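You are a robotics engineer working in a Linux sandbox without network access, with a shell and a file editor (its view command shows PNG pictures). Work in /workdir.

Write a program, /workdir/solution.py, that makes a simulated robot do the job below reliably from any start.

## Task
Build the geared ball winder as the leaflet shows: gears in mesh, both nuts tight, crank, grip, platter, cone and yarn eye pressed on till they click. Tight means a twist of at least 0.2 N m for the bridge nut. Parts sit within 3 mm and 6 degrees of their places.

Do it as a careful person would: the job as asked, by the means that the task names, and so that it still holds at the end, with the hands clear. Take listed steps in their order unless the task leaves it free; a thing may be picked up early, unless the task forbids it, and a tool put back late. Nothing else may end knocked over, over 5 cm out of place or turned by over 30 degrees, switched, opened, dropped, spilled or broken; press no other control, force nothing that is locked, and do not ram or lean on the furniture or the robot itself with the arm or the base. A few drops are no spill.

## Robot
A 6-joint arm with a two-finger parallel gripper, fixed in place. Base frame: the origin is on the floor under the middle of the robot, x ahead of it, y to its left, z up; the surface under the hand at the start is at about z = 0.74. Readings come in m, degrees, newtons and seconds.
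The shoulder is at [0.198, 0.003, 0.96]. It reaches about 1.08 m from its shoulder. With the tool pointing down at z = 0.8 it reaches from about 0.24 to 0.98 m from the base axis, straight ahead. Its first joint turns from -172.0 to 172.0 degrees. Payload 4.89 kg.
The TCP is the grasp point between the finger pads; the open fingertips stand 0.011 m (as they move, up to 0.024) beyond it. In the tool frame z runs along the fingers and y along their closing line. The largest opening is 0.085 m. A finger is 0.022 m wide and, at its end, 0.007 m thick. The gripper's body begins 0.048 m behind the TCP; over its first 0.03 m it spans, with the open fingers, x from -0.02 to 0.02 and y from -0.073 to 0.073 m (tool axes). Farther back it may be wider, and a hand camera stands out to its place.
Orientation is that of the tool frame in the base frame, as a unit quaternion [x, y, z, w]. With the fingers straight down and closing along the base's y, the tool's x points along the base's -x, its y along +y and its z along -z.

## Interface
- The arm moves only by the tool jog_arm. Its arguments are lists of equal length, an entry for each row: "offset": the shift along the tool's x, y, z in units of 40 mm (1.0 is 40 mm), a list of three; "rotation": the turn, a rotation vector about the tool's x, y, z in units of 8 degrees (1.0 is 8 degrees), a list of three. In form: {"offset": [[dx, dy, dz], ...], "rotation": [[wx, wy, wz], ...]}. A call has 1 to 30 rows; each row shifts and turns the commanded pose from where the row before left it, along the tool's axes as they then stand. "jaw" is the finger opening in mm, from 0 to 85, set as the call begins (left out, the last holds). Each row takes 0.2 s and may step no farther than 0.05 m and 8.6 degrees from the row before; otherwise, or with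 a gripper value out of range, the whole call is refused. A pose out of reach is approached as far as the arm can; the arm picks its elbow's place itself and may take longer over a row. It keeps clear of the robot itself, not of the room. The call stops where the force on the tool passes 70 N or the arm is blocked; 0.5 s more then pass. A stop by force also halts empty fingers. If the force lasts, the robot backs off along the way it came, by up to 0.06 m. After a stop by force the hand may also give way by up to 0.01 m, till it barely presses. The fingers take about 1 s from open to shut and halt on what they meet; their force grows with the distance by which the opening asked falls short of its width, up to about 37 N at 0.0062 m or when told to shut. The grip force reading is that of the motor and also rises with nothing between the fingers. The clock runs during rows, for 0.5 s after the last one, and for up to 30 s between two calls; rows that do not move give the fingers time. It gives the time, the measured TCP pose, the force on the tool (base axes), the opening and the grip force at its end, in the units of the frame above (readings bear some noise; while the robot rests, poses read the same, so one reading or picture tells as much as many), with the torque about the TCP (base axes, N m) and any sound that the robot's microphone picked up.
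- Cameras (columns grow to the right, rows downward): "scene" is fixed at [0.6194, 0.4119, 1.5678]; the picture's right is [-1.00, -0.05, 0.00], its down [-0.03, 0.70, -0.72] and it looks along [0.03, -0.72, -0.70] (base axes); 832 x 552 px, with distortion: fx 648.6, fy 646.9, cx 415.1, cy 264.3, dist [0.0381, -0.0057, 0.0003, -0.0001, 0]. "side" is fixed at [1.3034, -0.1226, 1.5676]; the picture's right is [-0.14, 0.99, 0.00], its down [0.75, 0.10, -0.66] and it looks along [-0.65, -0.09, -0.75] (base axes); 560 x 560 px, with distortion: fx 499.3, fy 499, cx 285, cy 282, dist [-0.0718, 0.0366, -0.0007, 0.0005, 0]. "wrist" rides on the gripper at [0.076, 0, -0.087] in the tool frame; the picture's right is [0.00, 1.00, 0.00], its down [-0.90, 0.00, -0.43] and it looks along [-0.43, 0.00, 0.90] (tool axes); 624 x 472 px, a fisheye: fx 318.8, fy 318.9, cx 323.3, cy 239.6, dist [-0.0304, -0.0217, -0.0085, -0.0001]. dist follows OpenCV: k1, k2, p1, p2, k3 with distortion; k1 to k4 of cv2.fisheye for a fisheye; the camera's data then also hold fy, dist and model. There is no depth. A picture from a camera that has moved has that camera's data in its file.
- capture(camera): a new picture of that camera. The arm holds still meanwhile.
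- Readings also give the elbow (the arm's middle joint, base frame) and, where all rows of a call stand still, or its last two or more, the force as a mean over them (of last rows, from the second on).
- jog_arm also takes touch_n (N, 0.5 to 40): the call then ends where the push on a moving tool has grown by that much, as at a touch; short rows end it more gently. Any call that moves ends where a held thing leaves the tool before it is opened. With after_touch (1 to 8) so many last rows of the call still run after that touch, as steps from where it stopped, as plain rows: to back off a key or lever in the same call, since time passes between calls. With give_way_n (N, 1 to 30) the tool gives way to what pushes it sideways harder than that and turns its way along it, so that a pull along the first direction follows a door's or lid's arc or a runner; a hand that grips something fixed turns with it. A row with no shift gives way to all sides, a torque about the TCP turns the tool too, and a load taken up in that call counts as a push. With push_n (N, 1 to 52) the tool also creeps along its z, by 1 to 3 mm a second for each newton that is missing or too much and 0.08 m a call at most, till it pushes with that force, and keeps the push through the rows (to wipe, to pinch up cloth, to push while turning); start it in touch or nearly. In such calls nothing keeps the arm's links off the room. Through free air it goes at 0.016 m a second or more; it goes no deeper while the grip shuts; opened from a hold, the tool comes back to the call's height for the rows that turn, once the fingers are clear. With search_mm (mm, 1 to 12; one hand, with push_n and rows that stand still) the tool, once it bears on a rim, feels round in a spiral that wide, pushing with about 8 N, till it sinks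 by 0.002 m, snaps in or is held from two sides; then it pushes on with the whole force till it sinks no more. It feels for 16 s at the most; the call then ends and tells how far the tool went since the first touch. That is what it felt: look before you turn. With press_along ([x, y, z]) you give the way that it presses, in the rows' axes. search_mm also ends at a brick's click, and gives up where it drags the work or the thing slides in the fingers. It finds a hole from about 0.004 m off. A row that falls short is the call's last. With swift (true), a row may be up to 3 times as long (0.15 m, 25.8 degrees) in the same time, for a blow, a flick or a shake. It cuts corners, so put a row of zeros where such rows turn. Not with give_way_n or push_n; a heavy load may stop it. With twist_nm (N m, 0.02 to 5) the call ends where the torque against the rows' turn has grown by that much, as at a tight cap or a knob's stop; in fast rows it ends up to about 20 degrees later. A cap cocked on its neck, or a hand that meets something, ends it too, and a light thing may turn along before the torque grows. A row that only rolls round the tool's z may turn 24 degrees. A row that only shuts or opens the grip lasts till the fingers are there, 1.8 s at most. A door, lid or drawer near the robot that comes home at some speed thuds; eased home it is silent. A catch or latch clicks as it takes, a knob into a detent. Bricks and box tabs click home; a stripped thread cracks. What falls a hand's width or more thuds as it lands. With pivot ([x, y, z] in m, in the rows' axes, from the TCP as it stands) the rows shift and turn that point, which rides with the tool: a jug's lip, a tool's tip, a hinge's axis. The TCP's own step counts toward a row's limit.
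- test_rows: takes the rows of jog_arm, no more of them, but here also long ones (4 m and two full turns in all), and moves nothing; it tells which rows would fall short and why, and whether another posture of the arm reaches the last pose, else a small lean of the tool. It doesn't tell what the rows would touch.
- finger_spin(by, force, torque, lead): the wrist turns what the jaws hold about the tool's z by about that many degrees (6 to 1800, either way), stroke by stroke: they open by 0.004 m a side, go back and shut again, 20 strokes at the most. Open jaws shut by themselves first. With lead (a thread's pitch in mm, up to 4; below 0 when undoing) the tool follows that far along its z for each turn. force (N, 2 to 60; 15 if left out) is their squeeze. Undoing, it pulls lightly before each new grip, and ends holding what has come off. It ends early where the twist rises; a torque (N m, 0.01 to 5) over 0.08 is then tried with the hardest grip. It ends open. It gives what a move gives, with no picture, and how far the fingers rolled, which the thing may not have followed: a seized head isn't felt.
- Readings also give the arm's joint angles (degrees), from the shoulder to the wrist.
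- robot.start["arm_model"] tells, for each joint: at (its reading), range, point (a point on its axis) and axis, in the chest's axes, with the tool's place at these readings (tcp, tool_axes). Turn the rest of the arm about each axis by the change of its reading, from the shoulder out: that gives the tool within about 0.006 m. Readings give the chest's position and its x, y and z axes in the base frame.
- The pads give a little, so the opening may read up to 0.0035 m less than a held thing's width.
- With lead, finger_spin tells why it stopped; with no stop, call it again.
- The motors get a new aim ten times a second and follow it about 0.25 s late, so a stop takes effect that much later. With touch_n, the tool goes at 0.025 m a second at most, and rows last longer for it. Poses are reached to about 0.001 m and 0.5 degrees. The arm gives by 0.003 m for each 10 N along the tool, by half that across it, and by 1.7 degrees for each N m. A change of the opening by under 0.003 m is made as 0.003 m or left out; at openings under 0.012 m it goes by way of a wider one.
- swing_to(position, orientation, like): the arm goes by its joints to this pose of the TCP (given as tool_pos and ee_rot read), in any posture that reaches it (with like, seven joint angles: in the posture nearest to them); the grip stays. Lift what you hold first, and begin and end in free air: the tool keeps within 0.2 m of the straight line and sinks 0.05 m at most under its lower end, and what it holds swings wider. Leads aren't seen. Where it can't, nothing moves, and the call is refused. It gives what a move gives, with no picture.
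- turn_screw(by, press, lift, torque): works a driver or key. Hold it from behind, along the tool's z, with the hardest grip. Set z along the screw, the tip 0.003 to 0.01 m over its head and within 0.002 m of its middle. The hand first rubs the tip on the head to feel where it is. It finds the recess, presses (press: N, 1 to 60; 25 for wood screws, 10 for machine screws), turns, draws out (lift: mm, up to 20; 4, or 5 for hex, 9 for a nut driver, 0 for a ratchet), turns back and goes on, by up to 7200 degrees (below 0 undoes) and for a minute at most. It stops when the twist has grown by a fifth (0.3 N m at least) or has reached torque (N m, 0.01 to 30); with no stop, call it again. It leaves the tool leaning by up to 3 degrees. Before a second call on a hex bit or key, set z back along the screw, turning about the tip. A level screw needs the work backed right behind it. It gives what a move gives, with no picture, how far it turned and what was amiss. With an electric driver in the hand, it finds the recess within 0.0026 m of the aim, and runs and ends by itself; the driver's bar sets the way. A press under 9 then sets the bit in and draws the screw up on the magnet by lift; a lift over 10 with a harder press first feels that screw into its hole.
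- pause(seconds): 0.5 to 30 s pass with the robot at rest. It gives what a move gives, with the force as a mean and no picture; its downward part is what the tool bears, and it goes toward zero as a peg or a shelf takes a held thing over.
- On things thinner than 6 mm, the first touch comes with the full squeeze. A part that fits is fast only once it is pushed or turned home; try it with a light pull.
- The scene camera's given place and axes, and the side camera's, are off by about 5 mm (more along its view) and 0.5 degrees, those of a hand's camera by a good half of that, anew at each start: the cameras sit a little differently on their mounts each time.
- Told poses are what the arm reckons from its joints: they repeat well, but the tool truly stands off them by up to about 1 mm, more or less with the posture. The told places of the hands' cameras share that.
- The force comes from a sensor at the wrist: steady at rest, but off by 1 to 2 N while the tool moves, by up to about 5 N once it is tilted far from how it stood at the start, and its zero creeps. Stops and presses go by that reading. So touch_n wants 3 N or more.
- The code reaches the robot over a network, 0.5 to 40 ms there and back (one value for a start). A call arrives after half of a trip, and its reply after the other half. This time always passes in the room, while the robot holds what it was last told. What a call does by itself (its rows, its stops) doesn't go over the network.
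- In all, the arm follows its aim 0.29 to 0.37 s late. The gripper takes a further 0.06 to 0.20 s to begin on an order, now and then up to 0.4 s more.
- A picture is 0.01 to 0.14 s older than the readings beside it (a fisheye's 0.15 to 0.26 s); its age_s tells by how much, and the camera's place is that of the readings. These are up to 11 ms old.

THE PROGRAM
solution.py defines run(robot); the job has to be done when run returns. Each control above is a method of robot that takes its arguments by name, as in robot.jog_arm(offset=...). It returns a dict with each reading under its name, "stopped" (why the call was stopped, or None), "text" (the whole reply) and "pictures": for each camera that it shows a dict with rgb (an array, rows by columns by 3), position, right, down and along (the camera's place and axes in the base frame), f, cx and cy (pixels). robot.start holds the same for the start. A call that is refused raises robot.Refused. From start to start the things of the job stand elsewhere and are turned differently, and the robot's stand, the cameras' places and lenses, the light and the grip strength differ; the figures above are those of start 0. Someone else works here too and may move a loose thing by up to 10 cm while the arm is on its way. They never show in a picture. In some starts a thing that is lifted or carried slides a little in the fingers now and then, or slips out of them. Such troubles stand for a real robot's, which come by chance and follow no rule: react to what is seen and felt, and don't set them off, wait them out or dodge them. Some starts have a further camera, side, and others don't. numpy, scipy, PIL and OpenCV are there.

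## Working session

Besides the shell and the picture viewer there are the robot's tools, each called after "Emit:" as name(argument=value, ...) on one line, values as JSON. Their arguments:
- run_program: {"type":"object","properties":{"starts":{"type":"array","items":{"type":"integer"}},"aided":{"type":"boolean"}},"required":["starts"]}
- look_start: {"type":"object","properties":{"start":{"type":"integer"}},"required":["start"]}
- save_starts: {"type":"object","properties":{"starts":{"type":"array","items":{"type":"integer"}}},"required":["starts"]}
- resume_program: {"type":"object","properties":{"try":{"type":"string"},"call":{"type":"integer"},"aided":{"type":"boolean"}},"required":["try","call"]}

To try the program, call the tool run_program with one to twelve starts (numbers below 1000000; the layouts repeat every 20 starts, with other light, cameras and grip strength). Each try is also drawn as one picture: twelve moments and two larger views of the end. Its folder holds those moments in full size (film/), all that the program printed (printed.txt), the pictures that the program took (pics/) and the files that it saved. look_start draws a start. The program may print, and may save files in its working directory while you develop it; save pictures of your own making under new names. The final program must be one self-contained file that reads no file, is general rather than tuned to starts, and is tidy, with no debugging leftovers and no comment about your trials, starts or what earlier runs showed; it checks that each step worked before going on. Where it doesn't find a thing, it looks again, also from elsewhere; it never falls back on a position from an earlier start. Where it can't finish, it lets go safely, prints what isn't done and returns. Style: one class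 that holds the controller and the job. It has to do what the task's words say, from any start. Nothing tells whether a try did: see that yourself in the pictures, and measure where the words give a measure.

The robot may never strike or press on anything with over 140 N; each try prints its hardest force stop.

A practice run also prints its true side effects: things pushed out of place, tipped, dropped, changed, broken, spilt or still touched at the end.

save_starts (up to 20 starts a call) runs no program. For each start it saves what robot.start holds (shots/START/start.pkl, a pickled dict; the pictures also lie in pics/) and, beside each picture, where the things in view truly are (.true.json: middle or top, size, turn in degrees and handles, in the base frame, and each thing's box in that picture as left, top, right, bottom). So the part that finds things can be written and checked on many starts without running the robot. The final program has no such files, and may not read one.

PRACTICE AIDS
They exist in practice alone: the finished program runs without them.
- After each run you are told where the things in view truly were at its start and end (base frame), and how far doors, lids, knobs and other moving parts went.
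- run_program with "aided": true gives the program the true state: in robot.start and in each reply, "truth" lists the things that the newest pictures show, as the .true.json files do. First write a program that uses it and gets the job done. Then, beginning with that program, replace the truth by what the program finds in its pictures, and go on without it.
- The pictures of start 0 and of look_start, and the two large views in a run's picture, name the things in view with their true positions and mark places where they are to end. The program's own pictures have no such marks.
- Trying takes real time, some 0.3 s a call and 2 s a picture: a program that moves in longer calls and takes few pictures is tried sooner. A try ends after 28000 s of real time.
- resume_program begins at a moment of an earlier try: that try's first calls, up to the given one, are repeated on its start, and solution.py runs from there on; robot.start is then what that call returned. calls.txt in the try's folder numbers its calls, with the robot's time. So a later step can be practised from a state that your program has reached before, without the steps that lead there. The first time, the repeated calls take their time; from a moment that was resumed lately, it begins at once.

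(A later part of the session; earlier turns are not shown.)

Emit:
run_program(starts=[0,3,5,7,8,10,11,17,18,19])

```text
start 0: the program crashed; ended at 29 s after 16 calls; force stops 0; side effects: none; picture: runs/007_start0/film.png
truly, at the start (base frame, m): large gear middle [0.892, -0.159, 0.766], turned -42.0 degrees; middle gear middle [0.781, -0.138, 0.754], turned -135.0 degrees; small gear middle [0.841, -0.012, 0.766], turned -158.0 degrees; gear bridge middle [0.958, -0.074, 0.76], turned -135.0 degrees; bridge spacer middle [0.718, -0.12, 0.755], turned 67.0 degrees; bridge spacer middle [0.622, -0.213, 0.755], turned 172.0 degrees; guide pillar middle [0.442, -0.647, 0.792], turned -135.0 degrees; bridge nut middle [0.535, -0.23, 0.756], turned 94.0 degrees; bridge nut middle [0.809, -0.212, 0.756], turned 43.0 degrees; winder crank middle [0.397, -0.616, 0.761], turned 25.0 degrees; crank grip middle [0.45, -0.523, 0.76], turned 41.0 degrees; cone platter middle [0.537, -0.596, 0.758], turned 121.0 degrees; winding cone middle [0.242, -0.705, 0.759], turned 40.0 degrees; yarn eye middle [0.409, -0.403, 0.756], turned -113.0 degrees; cream napkin middle [0.414, -0.826, 0.762], its own corners [[0.521, -0.834, 0.741], [0.408, -0.893, 0.741], [0.343, -0.919, 0.741], [0.431, -0.766, 0.785]], 24% lying open
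truly, at the end (base frame, m): large gear middle [0.892, -0.159, 0.766], turned -42.0 degrees; middle gear middle [0.781, -0.138, 0.754], turned -135.0 degrees; small gear middle [0.841, -0.012, 0.766], turned -158.0 degrees; gear bridge middle [0.958, -0.074, 0.76], turned -135.0 degrees; bridge spacer middle [0.718, -0.12, 0.755], turned 67.0 degrees; bridge spacer middle [0.622, -0.213, 0.755], turned 172.0 degrees; guide pillar middle [0.442, -0.647, 0.792], turned -135.0 degrees; bridge nut middle [0.535, -0.23, 0.756], turned 94.0 degrees; bridge nut middle [0.809, -0.212, 0.756], turned 43.0 degrees; winder crank middle [0.397, -0.616, 0.761], turned 25.0 degrees; crank grip middle [0.45, -0.523, 0.76], turned 41.0 degrees; cone platter middle [0.537, -0.596, 0.758], turned 121.0 degrees; winding cone middle [0.242, -0.705, 0.759], turned 40.0 degrees; yarn eye middle [0.409, -0.403, 0.756], turned -113.0 degrees; cream napkin middle [0.414, -0.826, 0.762], its own corners [[0.521, -0.834, 0.741], [0.408, -0.893, 0.741], [0.343, -0.919, 0.741], [0.431, -0.766, 0.785]], 24% lying open
Traceback (most recent call last):
  File "solution.py", line 656, in run
    t=time.time(); b=WinderBuilder(robot); v=b.find_base(); print('first',b.base[:3,3],heading(b.base[:3,0]))
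                                             ~~~~~~~~~~~^^
  File "solution.py", line 589, in find_base
    self.travel(self.viewpoint(self.base[:3, 3], 300, slant=10))
    ~~~~~~~~~~~^^^^^^^^^^^^^^^^^^^^^^^^^^^^^^^^^^^^^^^^^^^^^^^^^
  File "solution.py", line 543, in travel
    raise Setback("the arm does not reach there")
<run_path>.Setback: the arm does not reach there

start 3: the program crashed; ended at 61 s after 32 calls; force stops 0; side effects: none; picture: runs/007_start3/film.png
truly, at the start (base frame, m): large gear middle [0.618, -0.021, 0.766], turned 58.0 degrees; middle gear middle [0.64, -0.138, 0.754], turned -135.0 degrees; small gear middle [0.728, -0.2, 0.766], turned 38.0 degrees; gear bridge middle [0.817, -0.074, 0.76], turned -135.0 degrees; bridge spacer middle [0.519, -0.197, 0.755], turned -73.0 degrees; bridge spacer middle [0.498, -0.122, 0.755], turned -72.0 degrees; guide pillar middle [0.301, -0.647, 0.792], turned -135.0 degrees; bridge nut middle [0.411, -0.278, 0.756], turned -153.0 degrees; bridge nut middle [0.465, -0.18, 0.756], turned -49.0 degrees; winder crank middle [0.211, -0.487, 0.761], turned 105.0 degrees; crank grip middle [0.172, -0.552, 0.76], turned -87.0 degrees; cone platter middle [0.343, -0.465, 0.758], turned -57.0 degrees; winding cone middle [0.425, -0.751, 0.761], turned -103.0 degrees; yarn eye middle [0.295, -0.398, 0.756], turned 141.0 degrees; ball winder base middle [0.537, -0.318, 0.777], turned -135.0 degrees; ball winder kit board middle [0.506, -0.286, 0.753], turned -135.0 degrees
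truly, at the end (base frame, m): large gear middle [0.618, -0.021, 0.766], turned 58.0 degrees; middle gear middle [0.64, -0.138, 0.754], turned -135.0 degrees; small gear middle [0.728, -0.2, 0.766], turned 38.0 degrees; gear bridge middle [0.817, -0.074, 0.76], turned -135.0 degrees; bridge spacer middle [0.519, -0.197, 0.755], turned -73.0 degrees; bridge spacer middle [0.498, -0.122, 0.755], turned -72.0 degrees; guide pillar middle [0.301, -0.647, 0.792], turned -135.0 degrees; bridge nut middle [0.411, -0.278, 0.756], turned -153.0 degrees; bridge nut middle [0.465, -0.18, 0.756], turned -49.0 degrees; winder crank middle [0.211, -0.487, 0.761], turned 105.0 degrees; crank grip middle [0.172, -0.552, 0.76], turned -87.0 degrees; cone platter middle [0.343, -0.465, 0.758], turned -57.0 degrees; winding cone middle [0.425, -0.751, 0.761], turned -103.0 degrees; yarn eye middle [0.295, -0.398, 0.756], turned 141.0 degrees
Traceback (most recent call last):
  File "solution.py", line 656, in run
    t=time.time(); b=WinderBuilder(robot); v=b.find_base(); print('first',b.base[:3,3],heading(b.base[:3,0]))
                                             ~~~~~~~~~~~^^
  File "solution.py", line 601, in find_base
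    raise Setback("the winder's base was not found")
<run_path>.Setback: the winder's base was not found

start 5: the program crashed; ended at 64 s after 32 calls; force stops 0; side effects: none; picture: runs/007_start5/film.png
truly, at the start (base frame, m): large gear middle [0.81, -0.131, 0.766], turned -135.0 degrees; middle gear middle [0.693, -0.047, 0.754], turned 145.0 degrees; small gear middle [0.644, 0.042, 0.766], turned 37.0 degrees; gear bridge middle [0.887, -0.004, 0.76], turned -135.0 degrees; bridge spacer middle [0.722, -0.114, 0.755], turned 152.0 degrees; bridge spacer middle [0.638, -0.075, 0.755], turned 53.0 degrees; guide pillar middle [0.371, -0.576, 0.792], turned -135.0 degrees; bridge nut middle [0.622, -0.029, 0.756], turned 164.0 degrees; bridge nut middle [0.489, -0.204, 0.756], turned 158.0 degrees; winder crank middle [0.323, -0.501, 0.761], turned -79.0 degrees; crank grip middle [0.535, -0.524, 0.754], turned 4.0 degrees; cone platter middle [0.346, -0.305, 0.758], turned -50.0 degrees; winding cone middle [0.47, -0.46, 0.769], turned -46.0 degrees; yarn eye middle [0.249, -0.445, 0.756], turned -71.0 degrees; ball winder kit board middle [0.576, -0.216, 0.753], turned -135.0 degrees; ball winder base middle [0.608, -0.247, 0.777], turned -135.0 degrees
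truly, at the end (base frame, m): large gear middle [0.81, -0.131, 0.766], turned -135.0 degrees; middle gear middle [0.693, -0.047, 0.754], turned 145.0 degrees; small gear middle [0.644, 0.042, 0.766], turned 37.0 degrees; gear bridge middle [0.887, -0.004, 0.76], turned -135.0 degrees; bridge spacer middle [0.722, -0.114, 0.755], turned 152.0 degrees; bridge spacer middle [0.638, -0.075, 0.755], turned 53.0 degrees; guide pillar middle [0.371, -0.576, 0.792], turned -135.0 degrees; bridge nut middle [0.622, -0.029, 0.756], turned 164.0 degrees; bridge nut middle [0.489, -0.204, 0.756], turned 158.0 degrees; winder crank middle [0.323, -0.501, 0.761], turned -79.0 degrees; crank grip middle [0.535, -0.524, 0.754], turned 4.0 degrees; cone platter middle [0.346, -0.305, 0.758], turned -50.0 degrees; winding cone middle [0.47, -0.46, 0.769], turned -46.0 degrees; yarn eye middle [0.249, -0.445, 0.756], turned -71.0 degrees
Traceback (most recent call last):
  File "solution.py", line 656, in run
    t=time.time(); b=WinderBuilder(robot); v=b.find_base(); print('first',b.base[:3,3],heading(b.base[:3,0]))
                                             ~~~~~~~~~~~^^
  File "solution.py", line 601, in find_base
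    raise Setback("the winder's base was not found")
<run_path>.Setback: the winder's base was not found

start 7: the program crashed; ended at 60 s after 32 calls; force stops 0; side effects: none; picture: runs/007_start7/film.png
truly, at the start (base frame, m): large gear middle [0.739, -0.201, 0.766], turned -135.0 degrees; middle gear middle [0.658, -0.143, 0.754], turned 149.0 degrees; small gear middle [0.631, -0.04, 0.766], turned -158.0 degrees; gear bridge middle [0.817, -0.074, 0.76], turned -135.0 degrees; bridge spacer middle [0.373, -0.246, 0.755], turned -125.0 degrees; bridge spacer middle [0.481, -0.191, 0.755], turned -135.0 degrees; guide pillar middle [0.301, -0.647, 0.792], turned -135.0 degrees; bridge nut middle [0.441, -0.212, 0.756], turned 71.0 degrees; bridge nut middle [0.521, -0.114, 0.756], turned 49.0 degrees; winder crank middle [0.344, -0.472, 0.761], turned -120.0 degrees; crank grip middle [0.251, -0.354, 0.76], turned 130.0 degrees; cone platter middle [0.39, -0.6, 0.758], turned 70.0 degrees; winding cone middle [0.291, -0.536, 0.77], turned 135.0 degrees; yarn eye middle [0.25, -0.628, 0.756], turned 106.0 degrees; cream napkin middle [0.273, -0.826, 0.762], its own corners [[0.38, -0.834, 0.741], [0.266, -0.893, 0.741], [0.202, -0.919, 0.741], [0.29, -0.766, 0.785]], 24% lying open; ball winder base middle [0.538, -0.318, 0.777], turned -135.0 degrees
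truly, at the end (base frame, m): large gear middle [0.739, -0.201, 0.766], turned -135.0 degrees; middle gear middle [0.658, -0.143, 0.754], turned 149.0 degrees; small gear middle [0.631, -0.04, 0.766], turned -158.0 degrees; gear bridge middle [0.817, -0.074, 0.76], turned -135.0 degrees; bridge spacer middle [0.373, -0.246, 0.755], turned -125.0 degrees; bridge spacer middle [0.481, -0.191, 0.755], turned -135.0 degrees; guide pillar middle [0.301, -0.647, 0.792], turned -135.0 degrees; bridge nut middle [0.441, -0.212, 0.756], turned 71.0 degrees; bridge nut middle [0.521, -0.114, 0.756], turned 49.0 degrees; winder crank middle [0.344, -0.472, 0.761], turned -120.0 degrees; crank grip middle [0.251, -0.354, 0.76], turned 130.0 degrees; cone platter middle [0.39, -0.6, 0.758], turned 70.0 degrees; winding cone middle [0.291, -0.536, 0.77], turned 135.0 degrees; yarn eye middle [0.25, -0.628, 0.756], turned 106.0 degrees
Traceback (most recent call last):
  File "solution.py", line 656, in run
    t=time.time(); b=WinderBuilder(robot); v=b.find_base(); print('first',b.base[:3,3],heading(b.base[:3,0]))
                                             ~~~~~~~~~~~^^
  File "solution.py", line 601, in find_base
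    raise Setback("the winder's base was not found")
<run_path>.Setback: the winder's base was not found

start 8: the program crashed; ended at 16 s after 8 calls; force stops 0; side effects: none; picture: runs/007_start8/film.png
truly, at the start (base frame, m): large gear middle [0.916, -0.237, 0.766], turned -135.0 degrees; middle gear middle [0.811, -0.147, 0.754], turned -173.0 degrees; small gear middle [0.853, -0.02, 0.766], turned 110.0 degrees; gear bridge middle [0.994, -0.109, 0.76], turned -135.0 degrees; bridge spacer middle [0.641, -0.258, 0.755], turned 132.0 degrees; bridge spacer middle [0.618, -0.233, 0.755], turned -118.0 degrees; guide pillar middle [0.478, -0.682, 0.792], turned -135.0 degrees; bridge nut middle [0.605, -0.314, 0.756], turned -130.0 degrees; bridge nut middle [0.549, -0.321, 0.756], turned 118.0 degrees; winder crank middle [0.518, -0.472, 0.761], turned 94.0 degrees; crank grip middle [0.409, -0.419, 0.76], turned 149.0 degrees; cone platter middle [0.535, -0.602, 0.758], turned -59.0 degrees; winding cone middle [0.408, -0.737, 0.759], turned -59.0 degrees; yarn eye middle [0.354, -0.549, 0.756], turned 66.0 degrees; ball winder kit board middle [0.682, -0.321, 0.753], turned -135.0 degrees
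truly, at the end (base frame, m): large gear middle [0.916, -0.237, 0.766], turned -135.0 degrees; middle gear middle [0.811, -0.147, 0.754], turned -173.0 degrees; small gear middle [0.853, -0.02, 0.766], turned 110.0 degrees; gear bridge middle [0.994, -0.109, 0.76], turned -135.0 degrees; bridge spacer middle [0.641, -0.258, 0.755], turned 132.0 degrees; bridge spacer middle [0.618, -0.233, 0.755], turned -118.0 degrees; guide pillar middle [0.478, -0.682, 0.792], turned -135.0 degrees; bridge nut middle [0.605, -0.314, 0.756], turned -130.0 degrees; bridge nut middle [0.549, -0.321, 0.756], turned 118.0 degrees; winder crank middle [0.518, -0.472, 0.761], turned 94.0 degrees; crank grip middle [0.409, -0.419, 0.76], turned 149.0 degrees; cone platter middle [0.535, -0.602, 0.758], turned -59.0 degrees; winding cone middle [0.408, -0.737, 0.759], turned -59.0 degrees; yarn eye middle [0.354, -0.549, 0.756], turned 66.0 degrees; ball winder base middle [0.714, -0.353, 0.777], turned -135.0 degrees; ball winder kit board middle [0.682, -0.321, 0.753], turned -135.0 degrees
Traceback (most recent call last):
  File "solution.py", line 656, in run
    t=time.time(); b=WinderBuilder(robot); v=b.find_base(); print('first',b.base[:3,3],heading(b.base[:3,0]))
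                                             ~~~~~~~~~~~^^
  File "solution.py", line 589, in find_base
    self.travel(self.viewpoint(self.base[:3, 3], 300, slant=10))
    ~~~~~~~~~~~^^^^^^^^^^^^^^^^^^^^^^^^^^^^^^^^^^^^^^^^^^^^^^^^^
  File "solution.py", line 543, in travel
    raise Setback("the arm does not reach there")
<run_path>.Setback: the arm does not reach there

start 10: the program crashed; ended at 63 s after 32 calls; force stops 0; side effects: none; picture: runs/007_start10/film.png
truly, at the start (base frame, m): large gear middle [0.774, -0.237, 0.766], turned -135.0 degrees; middle gear middle [0.675, -0.173, 0.754], turned -135.0 degrees; small gear middle [0.702, -0.037, 0.766], turned -57.0 degrees; gear bridge middle [0.852, -0.109, 0.76], turned -135.0 degrees; bridge spacer middle [0.43, -0.297, 0.755], turned 74.0 degrees; bridge spacer middle [0.484, -0.273, 0.755], turned -80.0 degrees; guide pillar middle [0.336, -0.682, 0.792], turned -135.0 degrees; bridge nut middle [0.448, -0.24, 0.756], turned -17.0 degrees; bridge nut middle [0.542, -0.234, 0.756], turned 89.0 degrees; winder crank middle [0.243, -0.663, 0.759], turned -179.0 degrees; crank grip middle [0.332, -0.548, 0.76], turned -73.0 degrees; cone platter middle [0.429, -0.644, 0.758], turned 86.0 degrees; winding cone middle [0.388, -0.809, 0.759], turned 114.0 degrees; yarn eye middle [0.24, -0.548, 0.756], turned 148.0 degrees; ball winder kit board middle [0.541, -0.322, 0.753], turned -135.0 degrees; ball winder base middle [0.573, -0.353, 0.777], turned -135.0 degrees
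truly, at the end (base frame, m): large gear middle [0.774, -0.237, 0.766], turned -135.0 degrees; middle gear middle [0.675, -0.173, 0.754], turned -135.0 degrees; small gear middle [0.702, -0.037, 0.766], turned -57.0 degrees; gear bridge middle [0.852, -0.109, 0.76], turned -135.0 degrees; bridge spacer middle [0.43, -0.297, 0.755], turned 74.0 degrees; bridge spacer middle [0.484, -0.273, 0.755], turned -80.0 degrees; guide pillar middle [0.336, -0.682, 0.792], turned -135.0 degrees; bridge nut middle [0.448, -0.24, 0.756], turned -17.0 degrees; bridge nut middle [0.542, -0.234, 0.756], turned 89.0 degrees; winder crank middle [0.243, -0.663, 0.759], turned -179.0 degrees; crank grip middle [0.332, -0.548, 0.76], turned -73.0 degrees; cone platter middle [0.429, -0.644, 0.758], turned 86.0 degrees; winding cone middle [0.388, -0.809, 0.759], turned 114.0 degrees; yarn eye middle [0.24, -0.548, 0.756], turned 148.0 degrees
Traceback (most recent call last):
  File "solution.py", line 656, in run
    t=time.time(); b=WinderBuilder(robot); v=b.find_base(); print('first',b.base[:3,3],heading(b.base[:3,0]))
                                             ~~~~~~~~~~~^^
  File "solution.py", line 601, in find_base
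    raise Setback("the winder's base was not found")
<run_path>.Setback: the winder's base was not found

start 11: the program crashed; ended at 61 s after 32 calls; force stops 0; side effects: none; picture: runs/007_start11/film.png
truly, at the start (base frame, m): large gear middle [0.739, -0.272, 0.766], turned -135.0 degrees; middle gear middle [0.64, -0.209, 0.754], turned -135.0 degrees; small gear middle [0.69, -0.154, 0.766], turned -108.0 degrees; gear bridge middle [0.817, -0.145, 0.76], turned -135.0 degrees; bridge spacer middle [0.436, -0.294, 0.755], turned 58.0 degrees; bridge spacer middle [0.569, -0.182, 0.755], turned -64.0 degrees; guide pillar middle [0.301, -0.718, 0.792], turned -135.0 degrees; bridge nut middle [0.392, -0.344, 0.756], turned -1.0 degrees; bridge nut middle [0.352, -0.39, 0.756], turned -7.0 degrees; winder crank middle [0.161, -0.62, 0.761], turned 24.0 degrees; crank grip middle [0.256, -0.635, 0.76], turned -161.0 degrees; cone platter middle [0.203, -0.507, 0.758], turned 46.0 degrees; winding cone middle [0.367, -0.556, 0.769], turned -19.0 degrees; yarn eye middle [0.32, -0.771, 0.756], turned 120.0 degrees
truly, at the end (base frame, m): large gear middle [0.739, -0.272, 0.766], turned -135.0 degrees; middle gear middle [0.64, -0.209, 0.754], turned -135.0 degrees; small gear middle [0.69, -0.154, 0.766], turned -108.0 degrees; gear bridge middle [0.817, -0.145, 0.76], turned -135.0 degrees; bridge spacer middle [0.436, -0.294, 0.755], turned 58.0 degrees; bridge spacer middle [0.569, -0.182, 0.755], turned -64.0 degrees; guide pillar middle [0.301, -0.718, 0.792], turned -135.0 degrees; bridge nut middle [0.392, -0.344, 0.756], turned -1.0 degrees; bridge nut middle [0.352, -0.39, 0.756], turned -7.0 degrees; winder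 crank middle [0.161, -0.62, 0.761], turned 24.0 degrees; crank grip middle [0.256, -0.635, 0.76], turned -161.0 degrees; cone platter middle [0.203, -0.507, 0.758], turned 46.0 degrees; winding cone middle [0.367, -0.556, 0.769], turned -19.0 degrees; yarn eye middle [0.32, -0.771, 0.756], turned 120.0 degrees
Traceback (most recent call last):
  File "solution.py", line 656, in run
    t=time.time(); b=WinderBuilder(robot); v=b.find_base(); print('first',b.base[:3,3],heading(b.base[:3,0]))
                                             ~~~~~~~~~~~^^
  File "solution.py", line 601, in find_base
    raise Setback("the winder's base was not found")
<run_path>.Setback: the winder's base was not found

start 17: the program crashed; ended at 60 s after 32 calls; force stops 0; side effects: none; picture: runs/007_start17/film.png
truly, at the start (base frame, m): large gear middle [0.801, -0.182, 0.766], turned 33.0 degrees; middle gear middle [0.711, -0.138, 0.754], turned -135.0 degrees; small gear middle [0.757, -0.058, 0.766], turned 172.0 degrees; gear bridge middle [0.887, -0.074, 0.76], turned -135.0 degrees; bridge spacer middle [0.518, -0.271, 0.755], turned 134.0 degrees; bridge spacer middle [0.646, -0.431, 0.755], turned -114.0 degrees; guide pillar middle [0.371, -0.647, 0.792], turned -135.0 degrees; bridge nut middle [0.651, -0.114, 0.756], turned -174.0 degrees; bridge nut middle [0.439, -0.304, 0.756], turned -135.0 degrees; winder crank middle [0.403, -0.546, 0.761], turned 165.0 degrees; crank grip middle [0.328, -0.433, 0.76], turned 167.0 degrees; cone platter middle [0.499, -0.512, 0.758], turned -135.0 degrees; winding cone middle [0.447, -0.682, 0.765], turned 23.0 degrees; yarn eye middle [0.282, -0.455, 0.756], turned -154.0 degrees
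truly, at the end (base frame, m): large gear middle [0.801, -0.182, 0.766], turned 33.0 degrees; middle gear middle [0.711, -0.138, 0.754], turned -135.0 degrees; small gear middle [0.757, -0.058, 0.766], turned 172.0 degrees; gear bridge middle [0.887, -0.074, 0.76], turned -135.0 degrees; bridge spacer middle [0.518, -0.271, 0.755], turned 134.0 degrees; bridge spacer middle [0.646, -0.431, 0.755], turned -114.0 degrees; guide pillar middle [0.371, -0.647, 0.792], turned -135.0 degrees; bridge nut middle [0.651, -0.114, 0.756], turned -174.0 degrees; bridge nut middle [0.439, -0.304, 0.756], turned -135.0 degrees; winder crank middle [0.403, -0.546, 0.761], turned 165.0 degrees; crank grip middle [0.328, -0.433, 0.76], turned 167.0 degrees; cone platter middle [0.499, -0.512, 0.758], turned -135.0 degrees; winding cone middle [0.447, -0.682, 0.765], turned 23.0 degrees; yarn eye middle [0.282, -0.455, 0.756], turned -154.0 degrees
Traceback (most recent call last):
  File "solution.py", line 656, in run
    t=time.time(); b=WinderBuilder(robot); v=b.find_base(); print('first',b.base[:3,3],heading(b.base[:3,0]))
                                             ~~~~~~~~~~~^^
  File "solution.py", line 601, in find_base
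    raise Setback("the winder's base was not found")
<run_path>.Setback: the winder's base was not found

start 18: the program crashed; ended at 58 s after 32 calls; force stops 0; side effects: none; picture: runs/007_start18/film.png
truly, at the start (base frame, m): large gear middle [0.739, -0.272, 0.766], turned -135.0 degrees; middle gear middle [0.63, -0.201, 0.754], turned -147.0 degrees; small gear middle [0.757, -0.051, 0.766], turned -118.0 degrees; gear bridge middle [0.817, -0.145, 0.76], turned -135.0 degrees; bridge spacer middle [0.542, -0.174, 0.755], turned -28.0 degrees; bridge spacer middle [0.535, -0.219, 0.755], turned 78.0 degrees; guide pillar middle [0.301, -0.718, 0.792], turned -135.0 degrees; bridge nut middle [0.687, -0.392, 0.756], turned 36.0 degrees; bridge nut middle [0.424, -0.263, 0.756], turned -68.0 degrees; winder crank middle [0.279, -0.493, 0.761], turned 49.0 degrees; crank grip middle [0.183, -0.564, 0.76], turned -105.0 degrees; cone platter middle [0.37, -0.607, 0.758], turned -16.0 degrees; winding cone middle [0.236, -0.584, 0.769], turned -80.0 degrees; yarn eye middle [0.238, -0.733, 0.748], turned 39.0 degrees; ball winder kit board middle [0.506, -0.357, 0.753], turned -135.0 degrees; ball winder base middle [0.538, -0.389, 0.777], turned -135.0 degrees
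truly, at the end (base frame, m): large gear middle [0.739, -0.272, 0.766], turned -135.0 degrees; middle gear middle [0.63, -0.201, 0.754], turned -147.0 degrees; small gear middle [0.757, -0.051, 0.766], turned -118.0 degrees; gear bridge middle [0.817, -0.145, 0.76], turned -135.0 degrees; bridge spacer middle [0.542, -0.174, 0.755], turned -28.0 degrees; bridge spacer middle [0.535, -0.219, 0.755], turned 78.0 degrees; guide pillar middle [0.301, -0.718, 0.792], turned -135.0 degrees; bridge nut middle [0.687, -0.392, 0.756], turned 36.0 degrees; bridge nut middle [0.424, -0.263, 0.756], turned -68.0 degrees; winder crank middle [0.279, -0.493, 0.761], turned 49.0 degrees; crank grip middle [0.183, -0.564, 0.76], turned -105.0 degrees; cone platter middle [0.37, -0.607, 0.758], turned -16.0 degrees; winding cone middle [0.236, -0.584, 0.769], turned -80.0 degrees; yarn eye middle [0.238, -0.733, 0.748], turned 39.0 degrees
Traceback (most recent call last):
  File "solution.py", line 656, in run
    t=time.time(); b=WinderBuilder(robot); v=b.find_base(); print('first',b.base[:3,3],heading(b.base[:3,0]))
                                             ~~~~~~~~~~~^^
  File "solution.py", line 601, in find_base
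    raise Setback("the winder's base was not found")
<run_path>.Setback: the winder's base was not found

start 19: the program crashed; ended at 62 s after 32 calls; force stops 0; side effects: none; picture: runs/007_start19/film.png
truly, at the start (base frame, m): large gear middle [0.704, -0.166, 0.766], turned -135.0 degrees; middle gear middle [0.546, -0.031, 0.754], turned -17.0 degrees; small gear middle [0.695, 0.041, 0.766], turned 37.0 degrees; gear bridge middle [0.781, -0.039, 0.76], turned -135.0 degrees; bridge spacer middle [0.492, -0.071, 0.755], turned -171.0 degrees; bridge spacer middle [0.601, -0.155, 0.755], turned 7.0 degrees; guide pillar middle [0.265, -0.612, 0.792], turned -135.0 degrees; bridge nut middle [0.46, -0.155, 0.756], turned -49.0 degrees; bridge nut middle [0.625, -0.319, 0.756], turned 53.0 degrees; winder crank middle [0.24, -0.357, 0.761], turned 54.0 degrees; crank grip middle [0.19, -0.611, 0.755], turned 175.0 degrees; cone platter middle [0.329, -0.542, 0.758], turned 70.0 degrees; winding cone middle [0.148, -0.411, 0.77], turned 173.0 degrees; yarn eye middle [0.179, -0.502, 0.756], turned 68.0 degrees; ball winder kit board middle [0.47, -0.251, 0.753], turned -135.0 degrees; ball winder base middle [0.502, -0.283, 0.777], turned -135.0 degrees
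truly, at the end (base frame, m): large gear middle [0.704, -0.166, 0.766], turned -135.0 degrees; middle gear middle [0.546, -0.031, 0.754], turned -17.0 degrees; small gear middle [0.695, 0.041, 0.766], turned 37.0 degrees; gear bridge middle [0.781, -0.039, 0.76], turned -135.0 degrees; bridge spacer middle [0.492, -0.071, 0.755], turned -171.0 degrees; bridge spacer middle [0.601, -0.155, 0.755], turned 7.0 degrees; guide pillar middle [0.265, -0.612, 0.792], turned -135.0 degrees; bridge nut middle [0.46, -0.155, 0.756], turned -49.0 degrees; bridge nut middle [0.625, -0.319, 0.756], turned 53.0 degrees; winder crank middle [0.24, -0.357, 0.761], turned 54.0 degrees; crank grip middle [0.19, -0.611, 0.755], turned 175.0 degrees; cone platter middle [0.329, -0.542, 0.758], turned 70.0 degrees; winding cone middle [0.148, -0.411, 0.77], turned 173.0 degrees; yarn eye middle [0.179, -0.502, 0.756], turned 68.0 degrees
Traceback (most recent call last):
  File "solution.py", line 656, in run
    t=time.time(); b=WinderBuilder(robot); v=b.find_base(); print('first',b.base[:3,3],heading(b.base[:3,0]))
                                             ~~~~~~~~~~~^^
  File "solution.py", line 601, in find_base
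    raise Setback("the winder's base was not found")
<run_path>.Setback: the winder's base was not found
```

```bash
cd /workdir && cat build.sh && cat src/a_geom.py
```

```text
#!/bin/bash
# build.sh [dev tail file] : concatenates src/*.py (+ dev tail) into solution.py
cd /workdir; cat src/[a-y]_*.py > core.py
if [ -n "$1" ]; then cat core.py $1 > solution.py; else cat core.py src/z_run.py > solution.py; fi
python3 -c "import ast;ast.parse(open('/workdir/solution.py').read())"
"""Builds the geared ball winder from the parts on the kit board.

Parts are found in the pictures by matching solid models of them. Lengths are in millimetres and
angles in degrees; a pose is a 4 x 4 matrix in the robot's base frame unless its name says otherwise.
"""
import itertools
from functools import lru_cache
from types import SimpleNamespace as Record

import cv2
import numpy as np
from scipy.spatial import ConvexHull
from scipy.spatial.transform import Rotation

X, Y, Z = np.eye(3)


# ---------------------------------------------------------------- poses

def unit(v):
    v = np.asarray(v, float)
    return v / (np.linalg.norm(v, axis=-1, keepdims=True) + 1e-12)


def shift(x=0.0, y=0.0, z=0.0):
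    pose = np.eye(4)
    pose[:3, 3] = x, y, z
    return pose


def turn(axis, angle=1.0):
    pose = np.eye(4)
    pose[:3, :3] = Rotation.from_rotvec(np.multiply(axis, angle), degrees=True).as_matrix()
    return pose


def frame(origin, z_axis, x_hint):
    z_axis = unit(z_axis)
    y_axis = unit(np.cross(z_axis, x_hint))
    pose = shift(*origin)
    pose[:3, :3] = np.column_stack([np.cross(y_axis, z_axis), y_axis, z_axis])
    return pose


def inverse(pose):
    return np.linalg.inv(pose)


def carried(pose, points):
    return np.asarray(points, float) @ pose[:3, :3].T + pose[:3, 3]


def nudged(pose, step):
    """The pose shifted by step[:3] and turned by step[3:], both along its own axes."""
    return pose @ shift(*step[:3]) @ turn(step[3:])


def difference(a, b):
    """The step that nudges pose a into pose b."""
    step = inverse(a) @ b
    return np.r_[step[:3, 3], Rotation.from_matrix(step[:3, :3]).as_rotvec(degrees=True)]


def heading(v):
    return float(np.degrees(np.arctan2(v[1], v[0])))


def level(angle):
    return turn(Z, angle)[:3, 0]


def wrapped(angle, period=360.0):
    return (angle + period / 2) % period - period / 2


def angle_between(a, b):
    return float(np.degrees(np.arccos(np.clip(unit(a) @ unit(b), -1, 1))))


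def length(v):
    return float(np.linalg.norm(v))


# ---------------------------------------------------------------- solids

def lathe(*profile, at=(0, 0), sides=40):
    """Corner points of a convex turned piece; the profile lists (radius, height)."""
    a = np.arange(sides) * 2 * np.pi / sides
    return np.vstack([np.c_[at[0] + r * np.cos(a), at[1] + r * np.sin(a), np.full(sides, z)] for r, z in profile])


def peg(radius, low, high, bevel=0.0, at=(0, 0)):
    return lathe((radius, low), (radius, high - bevel), (radius - bevel, high), at=at)


def block(xs, ys, zs):
    return np.array(list(itertools.product(xs, ys, zs)), float)


def around(piece, count):
    return [carried(turn(Z, 360 * k / count), piece) for k in range(count)]


def solid(pieces, holes=(), spacing=1.2):
    """A union of convex pieces with points along its edges. A hole is (x, y, z, radius, +1 or -1 for its face)."""
    hulls = [ConvexHull(piece) for piece in pieces]
    planes = [np.unique(hull.equations.round(5), axis=0) for hull in hulls]
    body = Record(pieces=[hull.points[hull.vertices] for hull in hulls], planes=np.vstack(planes),
                  starts=np.cumsum([0] + [len(p) for p in planes[:-1]]))
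    edges = []
    for index, hull in enumerate(hulls):
        face, corner = np.nonzero(hull.neighbors > np.arange(len(hull.neighbors))[:, None])
        n1, n2 = hull.equations[face, :3], hull.equations[hull.neighbors[face, corner], :3]
        a, b = (hull.points[hull.simplices[face, (corner + k) % 3]] for k in (1, 2))
        bend = np.sum(n1 * n2, axis=1)
        counts = np.maximum(1, np.rint(np.linalg.norm(b - a, axis=1) / spacing)).astype(int) * (bend < 0.99999)
        i = np.repeat(np.arange(len(a)), counts)
        share = (np.arange(len(i)) - (np.cumsum(counts) - counts)[i] + 0.5) / counts[i]
        points = a[i] + (b - a)[i] * share[:, None]
        exposed = np.all(np.delete(piece_distances(body, points), index, axis=1) > 0.1, axis=1)
        edges.append(np.c_[points, unit(b - a)[i], n1[i], n2[i], bend[i] < 0.6][exposed])
    for x, y, z, radius, side in holes:
        radial = lathe((1, 0), sides=int(9 * radius / spacing))
        normal = np.tile(side * Z, (len(radial), 1))
        edges.append(np.c_[radius * radial + (x, y, z), np.cross(Z, radial), normal, normal, np.ones(len(radial))])
    edges = np.random.default_rng(0).permutation(np.vstack(edges))
    body.points, body.tangents, body.left, body.right = np.split(edges[:, :12], 4, axis=1)
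    body.sharp = edges[:, 12] > 0
    body.corners = np.vstack(body.pieces)
    body.probes = np.vstack([body.corners[::1 + len(body.corners) // 300], body.points[:250]])
    body.middle = (body.corners.min(axis=0) + body.corners.max(axis=0)) / 2
    body.radius = np.linalg.norm(body.corners - body.middle, axis=1).max()
    return body


def piece_distances(body, points):
    """How far each point lies outside each piece (a lower bound; negative inside)."""
    return np.maximum.reduceat(points @ body.planes[:, :3].T + body.planes[:, 3], body.starts, axis=1)


def distance_between(body, pose, other, other_pose, far):
    """About how far two bodies are apart, up to far; negative if they overlap."""
    relative = inverse(other_pose) @ pose
    if piece_distances(other, carried(relative, [body.middle])).min() > body.radius + far:
        return far
    inward = piece_distances(body, carried(inverse(relative), [other.middle])).min()
    if inward > other.radius + far:
        return far
    return min(far, piece_distances(other, carried(relative, body.probes)).min(),
               piece_distances(body, carried(inverse(relative), other.probes)).min())


def hidden(body, points, eye):
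    """Which points the body hides from the eye, all in the body's frame."""
    near = points @ body.planes[:, :3].T + body.planes[:, 3] + 0.08
    far = body.planes[:, :3] @ eye + body.planes[:, 3]
    crossing = near / np.where(near == far, 1e-9, near - far)
    enter = np.where(near > 0, np.where(far < 0, crossing, 2.0), 0.0)
    leave = np.where((near <= 0) & (far > 0), crossing, 1.0)
    return np.any(np.maximum.reduceat(enter, body.starts, axis=1) < np.minimum.reduceat(leave, body.starts, axis=1),
                  axis=1)


def visible_edges(body, eye, limit):
    """Edge points that the eye sees, their tangents, and whether they lie on a contour."""
    sight = unit(eye - body.points)
    left, right = np.sum(body.left * sight, axis=1), np.sum(body.right * sight, axis=1)
    contour = left * right < 0
    chosen = np.flatnonzero(contour | (body.sharp & (np.maximum(left, right) > 0.15)))[:2 * limit]
    chosen = chosen[~hidden(body, body.points[chosen], eye)][:limit]
    return body.points[chosen], body.tangents[chosen], contour[chosen]


# ---------------------------------------------------------------- cameras

def make_view(picture):
    axes = np.column_stack([picture["right"], picture["down"], picture["along"]])
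    pose = shift(*np.multiply(picture["position"], 1000))
    pose[:3, :3] = Rotation.from_matrix(axes).as_matrix()
    return Record(rgb=np.asarray(picture["rgb"], np.float32), pose=pose, fisheye=picture.get("model") == "fisheye",
                  focal=np.array([picture["f"], picture.get("fy", picture["f"])]),
                  centre=np.array([picture["cx"], picture["cy"]]), dist=np.asarray(picture.get("dist", np.zeros(5))),
                  covers=[])


def to_pixels(view, local):
    """Pixels of points given in the camera's frame."""
    xy, depth, k = local[..., :2], local[..., 2:], view.dist
    if view.fisheye:
        radius = np.linalg.norm(xy, axis=-1, keepdims=True) + 1e-9
        theta = np.arctan2(radius, depth)
        t = np.minimum(theta, 1.25) ** 2
        xy = xy / radius * theta * (1 + t * (k[0] + t * (k[1] + t * (k[2] + t * k[3]))))
    else:
        xy = xy / np.maximum(depth, 1.0)
        t = np.minimum(np.sum(xy * xy, axis=-1, keepdims=True), 1.0)
        xy = xy * (1 + t * (k[0] + t * (k[1] + t * k[4])))
    return xy * view.focal + view.centre


def project(view, points):
    return to_pixels(view, carried(inverse(view.pose), points))


def in_picture(view, pixels, margin=4):
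    inside = np.all((pixels > margin) & (pixels < np.array(view.rgb.shape[1::-1]) - 1 - margin), axis=-1)
    if view.fisheye:
        inside &= np.linalg.norm((pixels - view.centre) / view.focal, axis=-1) < 1.0
    return inside


def sample(image, pixels):
    return cv2.remap(image, np.asarray(pixels, np.float32), None, cv2.INTER_LINEAR, borderMode=cv2.BORDER_REPLICATE)


# ---------------------------------------------------------------- fitting models to edges

def match_edges(view, body, pose, reach, limit=350):
    """Pairs the body's visible edge points with picture edges up to reach pixels across them."""
    local = inverse(view.pose) @ pose
    points, tangents, contour = visible_edges(body, inverse(local)[:3, 3], limit)
    pixels = to_pixels(view, carried(local, points))
    along = to_pixels(view, carried(local, points + 0.1 * tangents)) - pixels
    keep = in_picture(view, pixels)
    for cover, cover_pose in view.covers:
        into = inverse(cover_pose)
        keep &= ~hidden(cover, carried(into @ pose, points), carried(into, view.pose[:3, 3]))
    if keep.sum() < 8:
        return None
    points, pixels, along, contour = points[keep], pixels[keep], unit(along[keep]), contour[keep]
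    across = along[:, ::-1] * (1, -1)
    steps = np.arange(-reach - 1.5, reach + 1.6, 0.5)
    line = pixels[:, None] + steps[:, None] * across[:, None]
    profile = sum(sample(view.rgb, line + k * along[:, None]) for k in (-1, 0, 1)) / 3
    slope = np.linalg.norm(profile[:, 3:] - profile[:, :-3], axis=2)
    before, here, after = slope[:, :-2], slope[:, 1:-1], slope[:, 2:]
    places = (steps[3:] + steps[:-3])[1:-1] / 2
    merit = np.sqrt(np.minimum(here, 50)) * np.exp(-(places / reach) ** 2) * ((here >= before) & (here > after))
    best = np.arange(len(points)), merit.argmax(axis=1)
    offset = places[best[1]] + np.clip(0.25 * (after - before) / (2 * here - before - after + 1e-6), -0.25, 0.25)[best]
    weight = np.clip((here[best] - 4) / 12, 0, 1) * (merit[best] > 0)
    return Record(points=points, across=across, target=pixels + offset[:, None] * across, offset=offset,
                  weight=weight, contour=contour)


def edge_rows(view, match, pose_of, size):
    """Misfit across the matched edges and its slopes for a camera-frame pose that depends on size numbers."""
    def misfit(step):
        return np.sum((match.target - to_pixels(view, carried(pose_of(step), match.points))) * match.across, axis=1)
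    base = misfit(np.zeros(size))
    return base, np.column_stack([(base - misfit(0.01 * e)) / 0.01 for e in np.eye(size)])


def robust_step(rows, scale, pull, spread):
    """A reweighted least-squares step from (misfit, slopes, weight) rows and a prior that pulls with that spread."""
    misfit, slopes, weight = (np.concatenate(column) for column in zip(*rows))
    prior = 1 / np.square(spread)
    step = np.zeros(len(prior))
    for _ in range(4):
        w = weight / (1 + ((misfit - slopes @ step) / scale) ** 2) / (2 * scale) ** 2
        step = np.linalg.solve((slopes.T * w) @ slopes + np.diag(prior), slopes.T @ (w * misfit) + prior * pull)
    return step


def fit_pose(views, body, guess, spread, axes=None, reaches=(6, 4, 3, 2, 2)):
    """Moves the guess along the axes (of the base frame, if none are given) till the model's edges lie on the
    pictures' edges. The spread tells how far it may be off in each of its six ways."""
    pivot = shift(*carried(guess, body.middle))
    if axes is not None:
        pivot[:3, :3] = axes[:3, :3]
    rest, total = inverse(pivot) @ guess, np.zeros(6)
    for reach in reaches:
        rows = []
        for view in views:
            match = match_edges(view, body, nudged(pivot, total) @ rest, reach)
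            if match:
                seen = inverse(view.pose) @ pivot
                rows.append((*edge_rows(view, match, lambda s: nudged(seen, total + s) @ rest, 6), match.weight))
        if rows:
            total = total + robust_step(rows, reach / 4, -total, np.add(spread, 1e-4))
    return nudged(pivot, total) @ rest


def edge_support(views, body, pose, tolerance=1.0):
    """The share of the model's contour that the pictures bear out."""
    matches = [m for m in (match_edges(view, body, pose, 2) for view in views) if m]
    hits = [np.sqrt(m.weight[m.contour]) * np.exp(-(m.offset[m.contour] / tolerance) ** 2 / 2) for m in matches]
    return float(np.concatenate(hits).mean()) if sum(map(len, hits)) else 0.0
```

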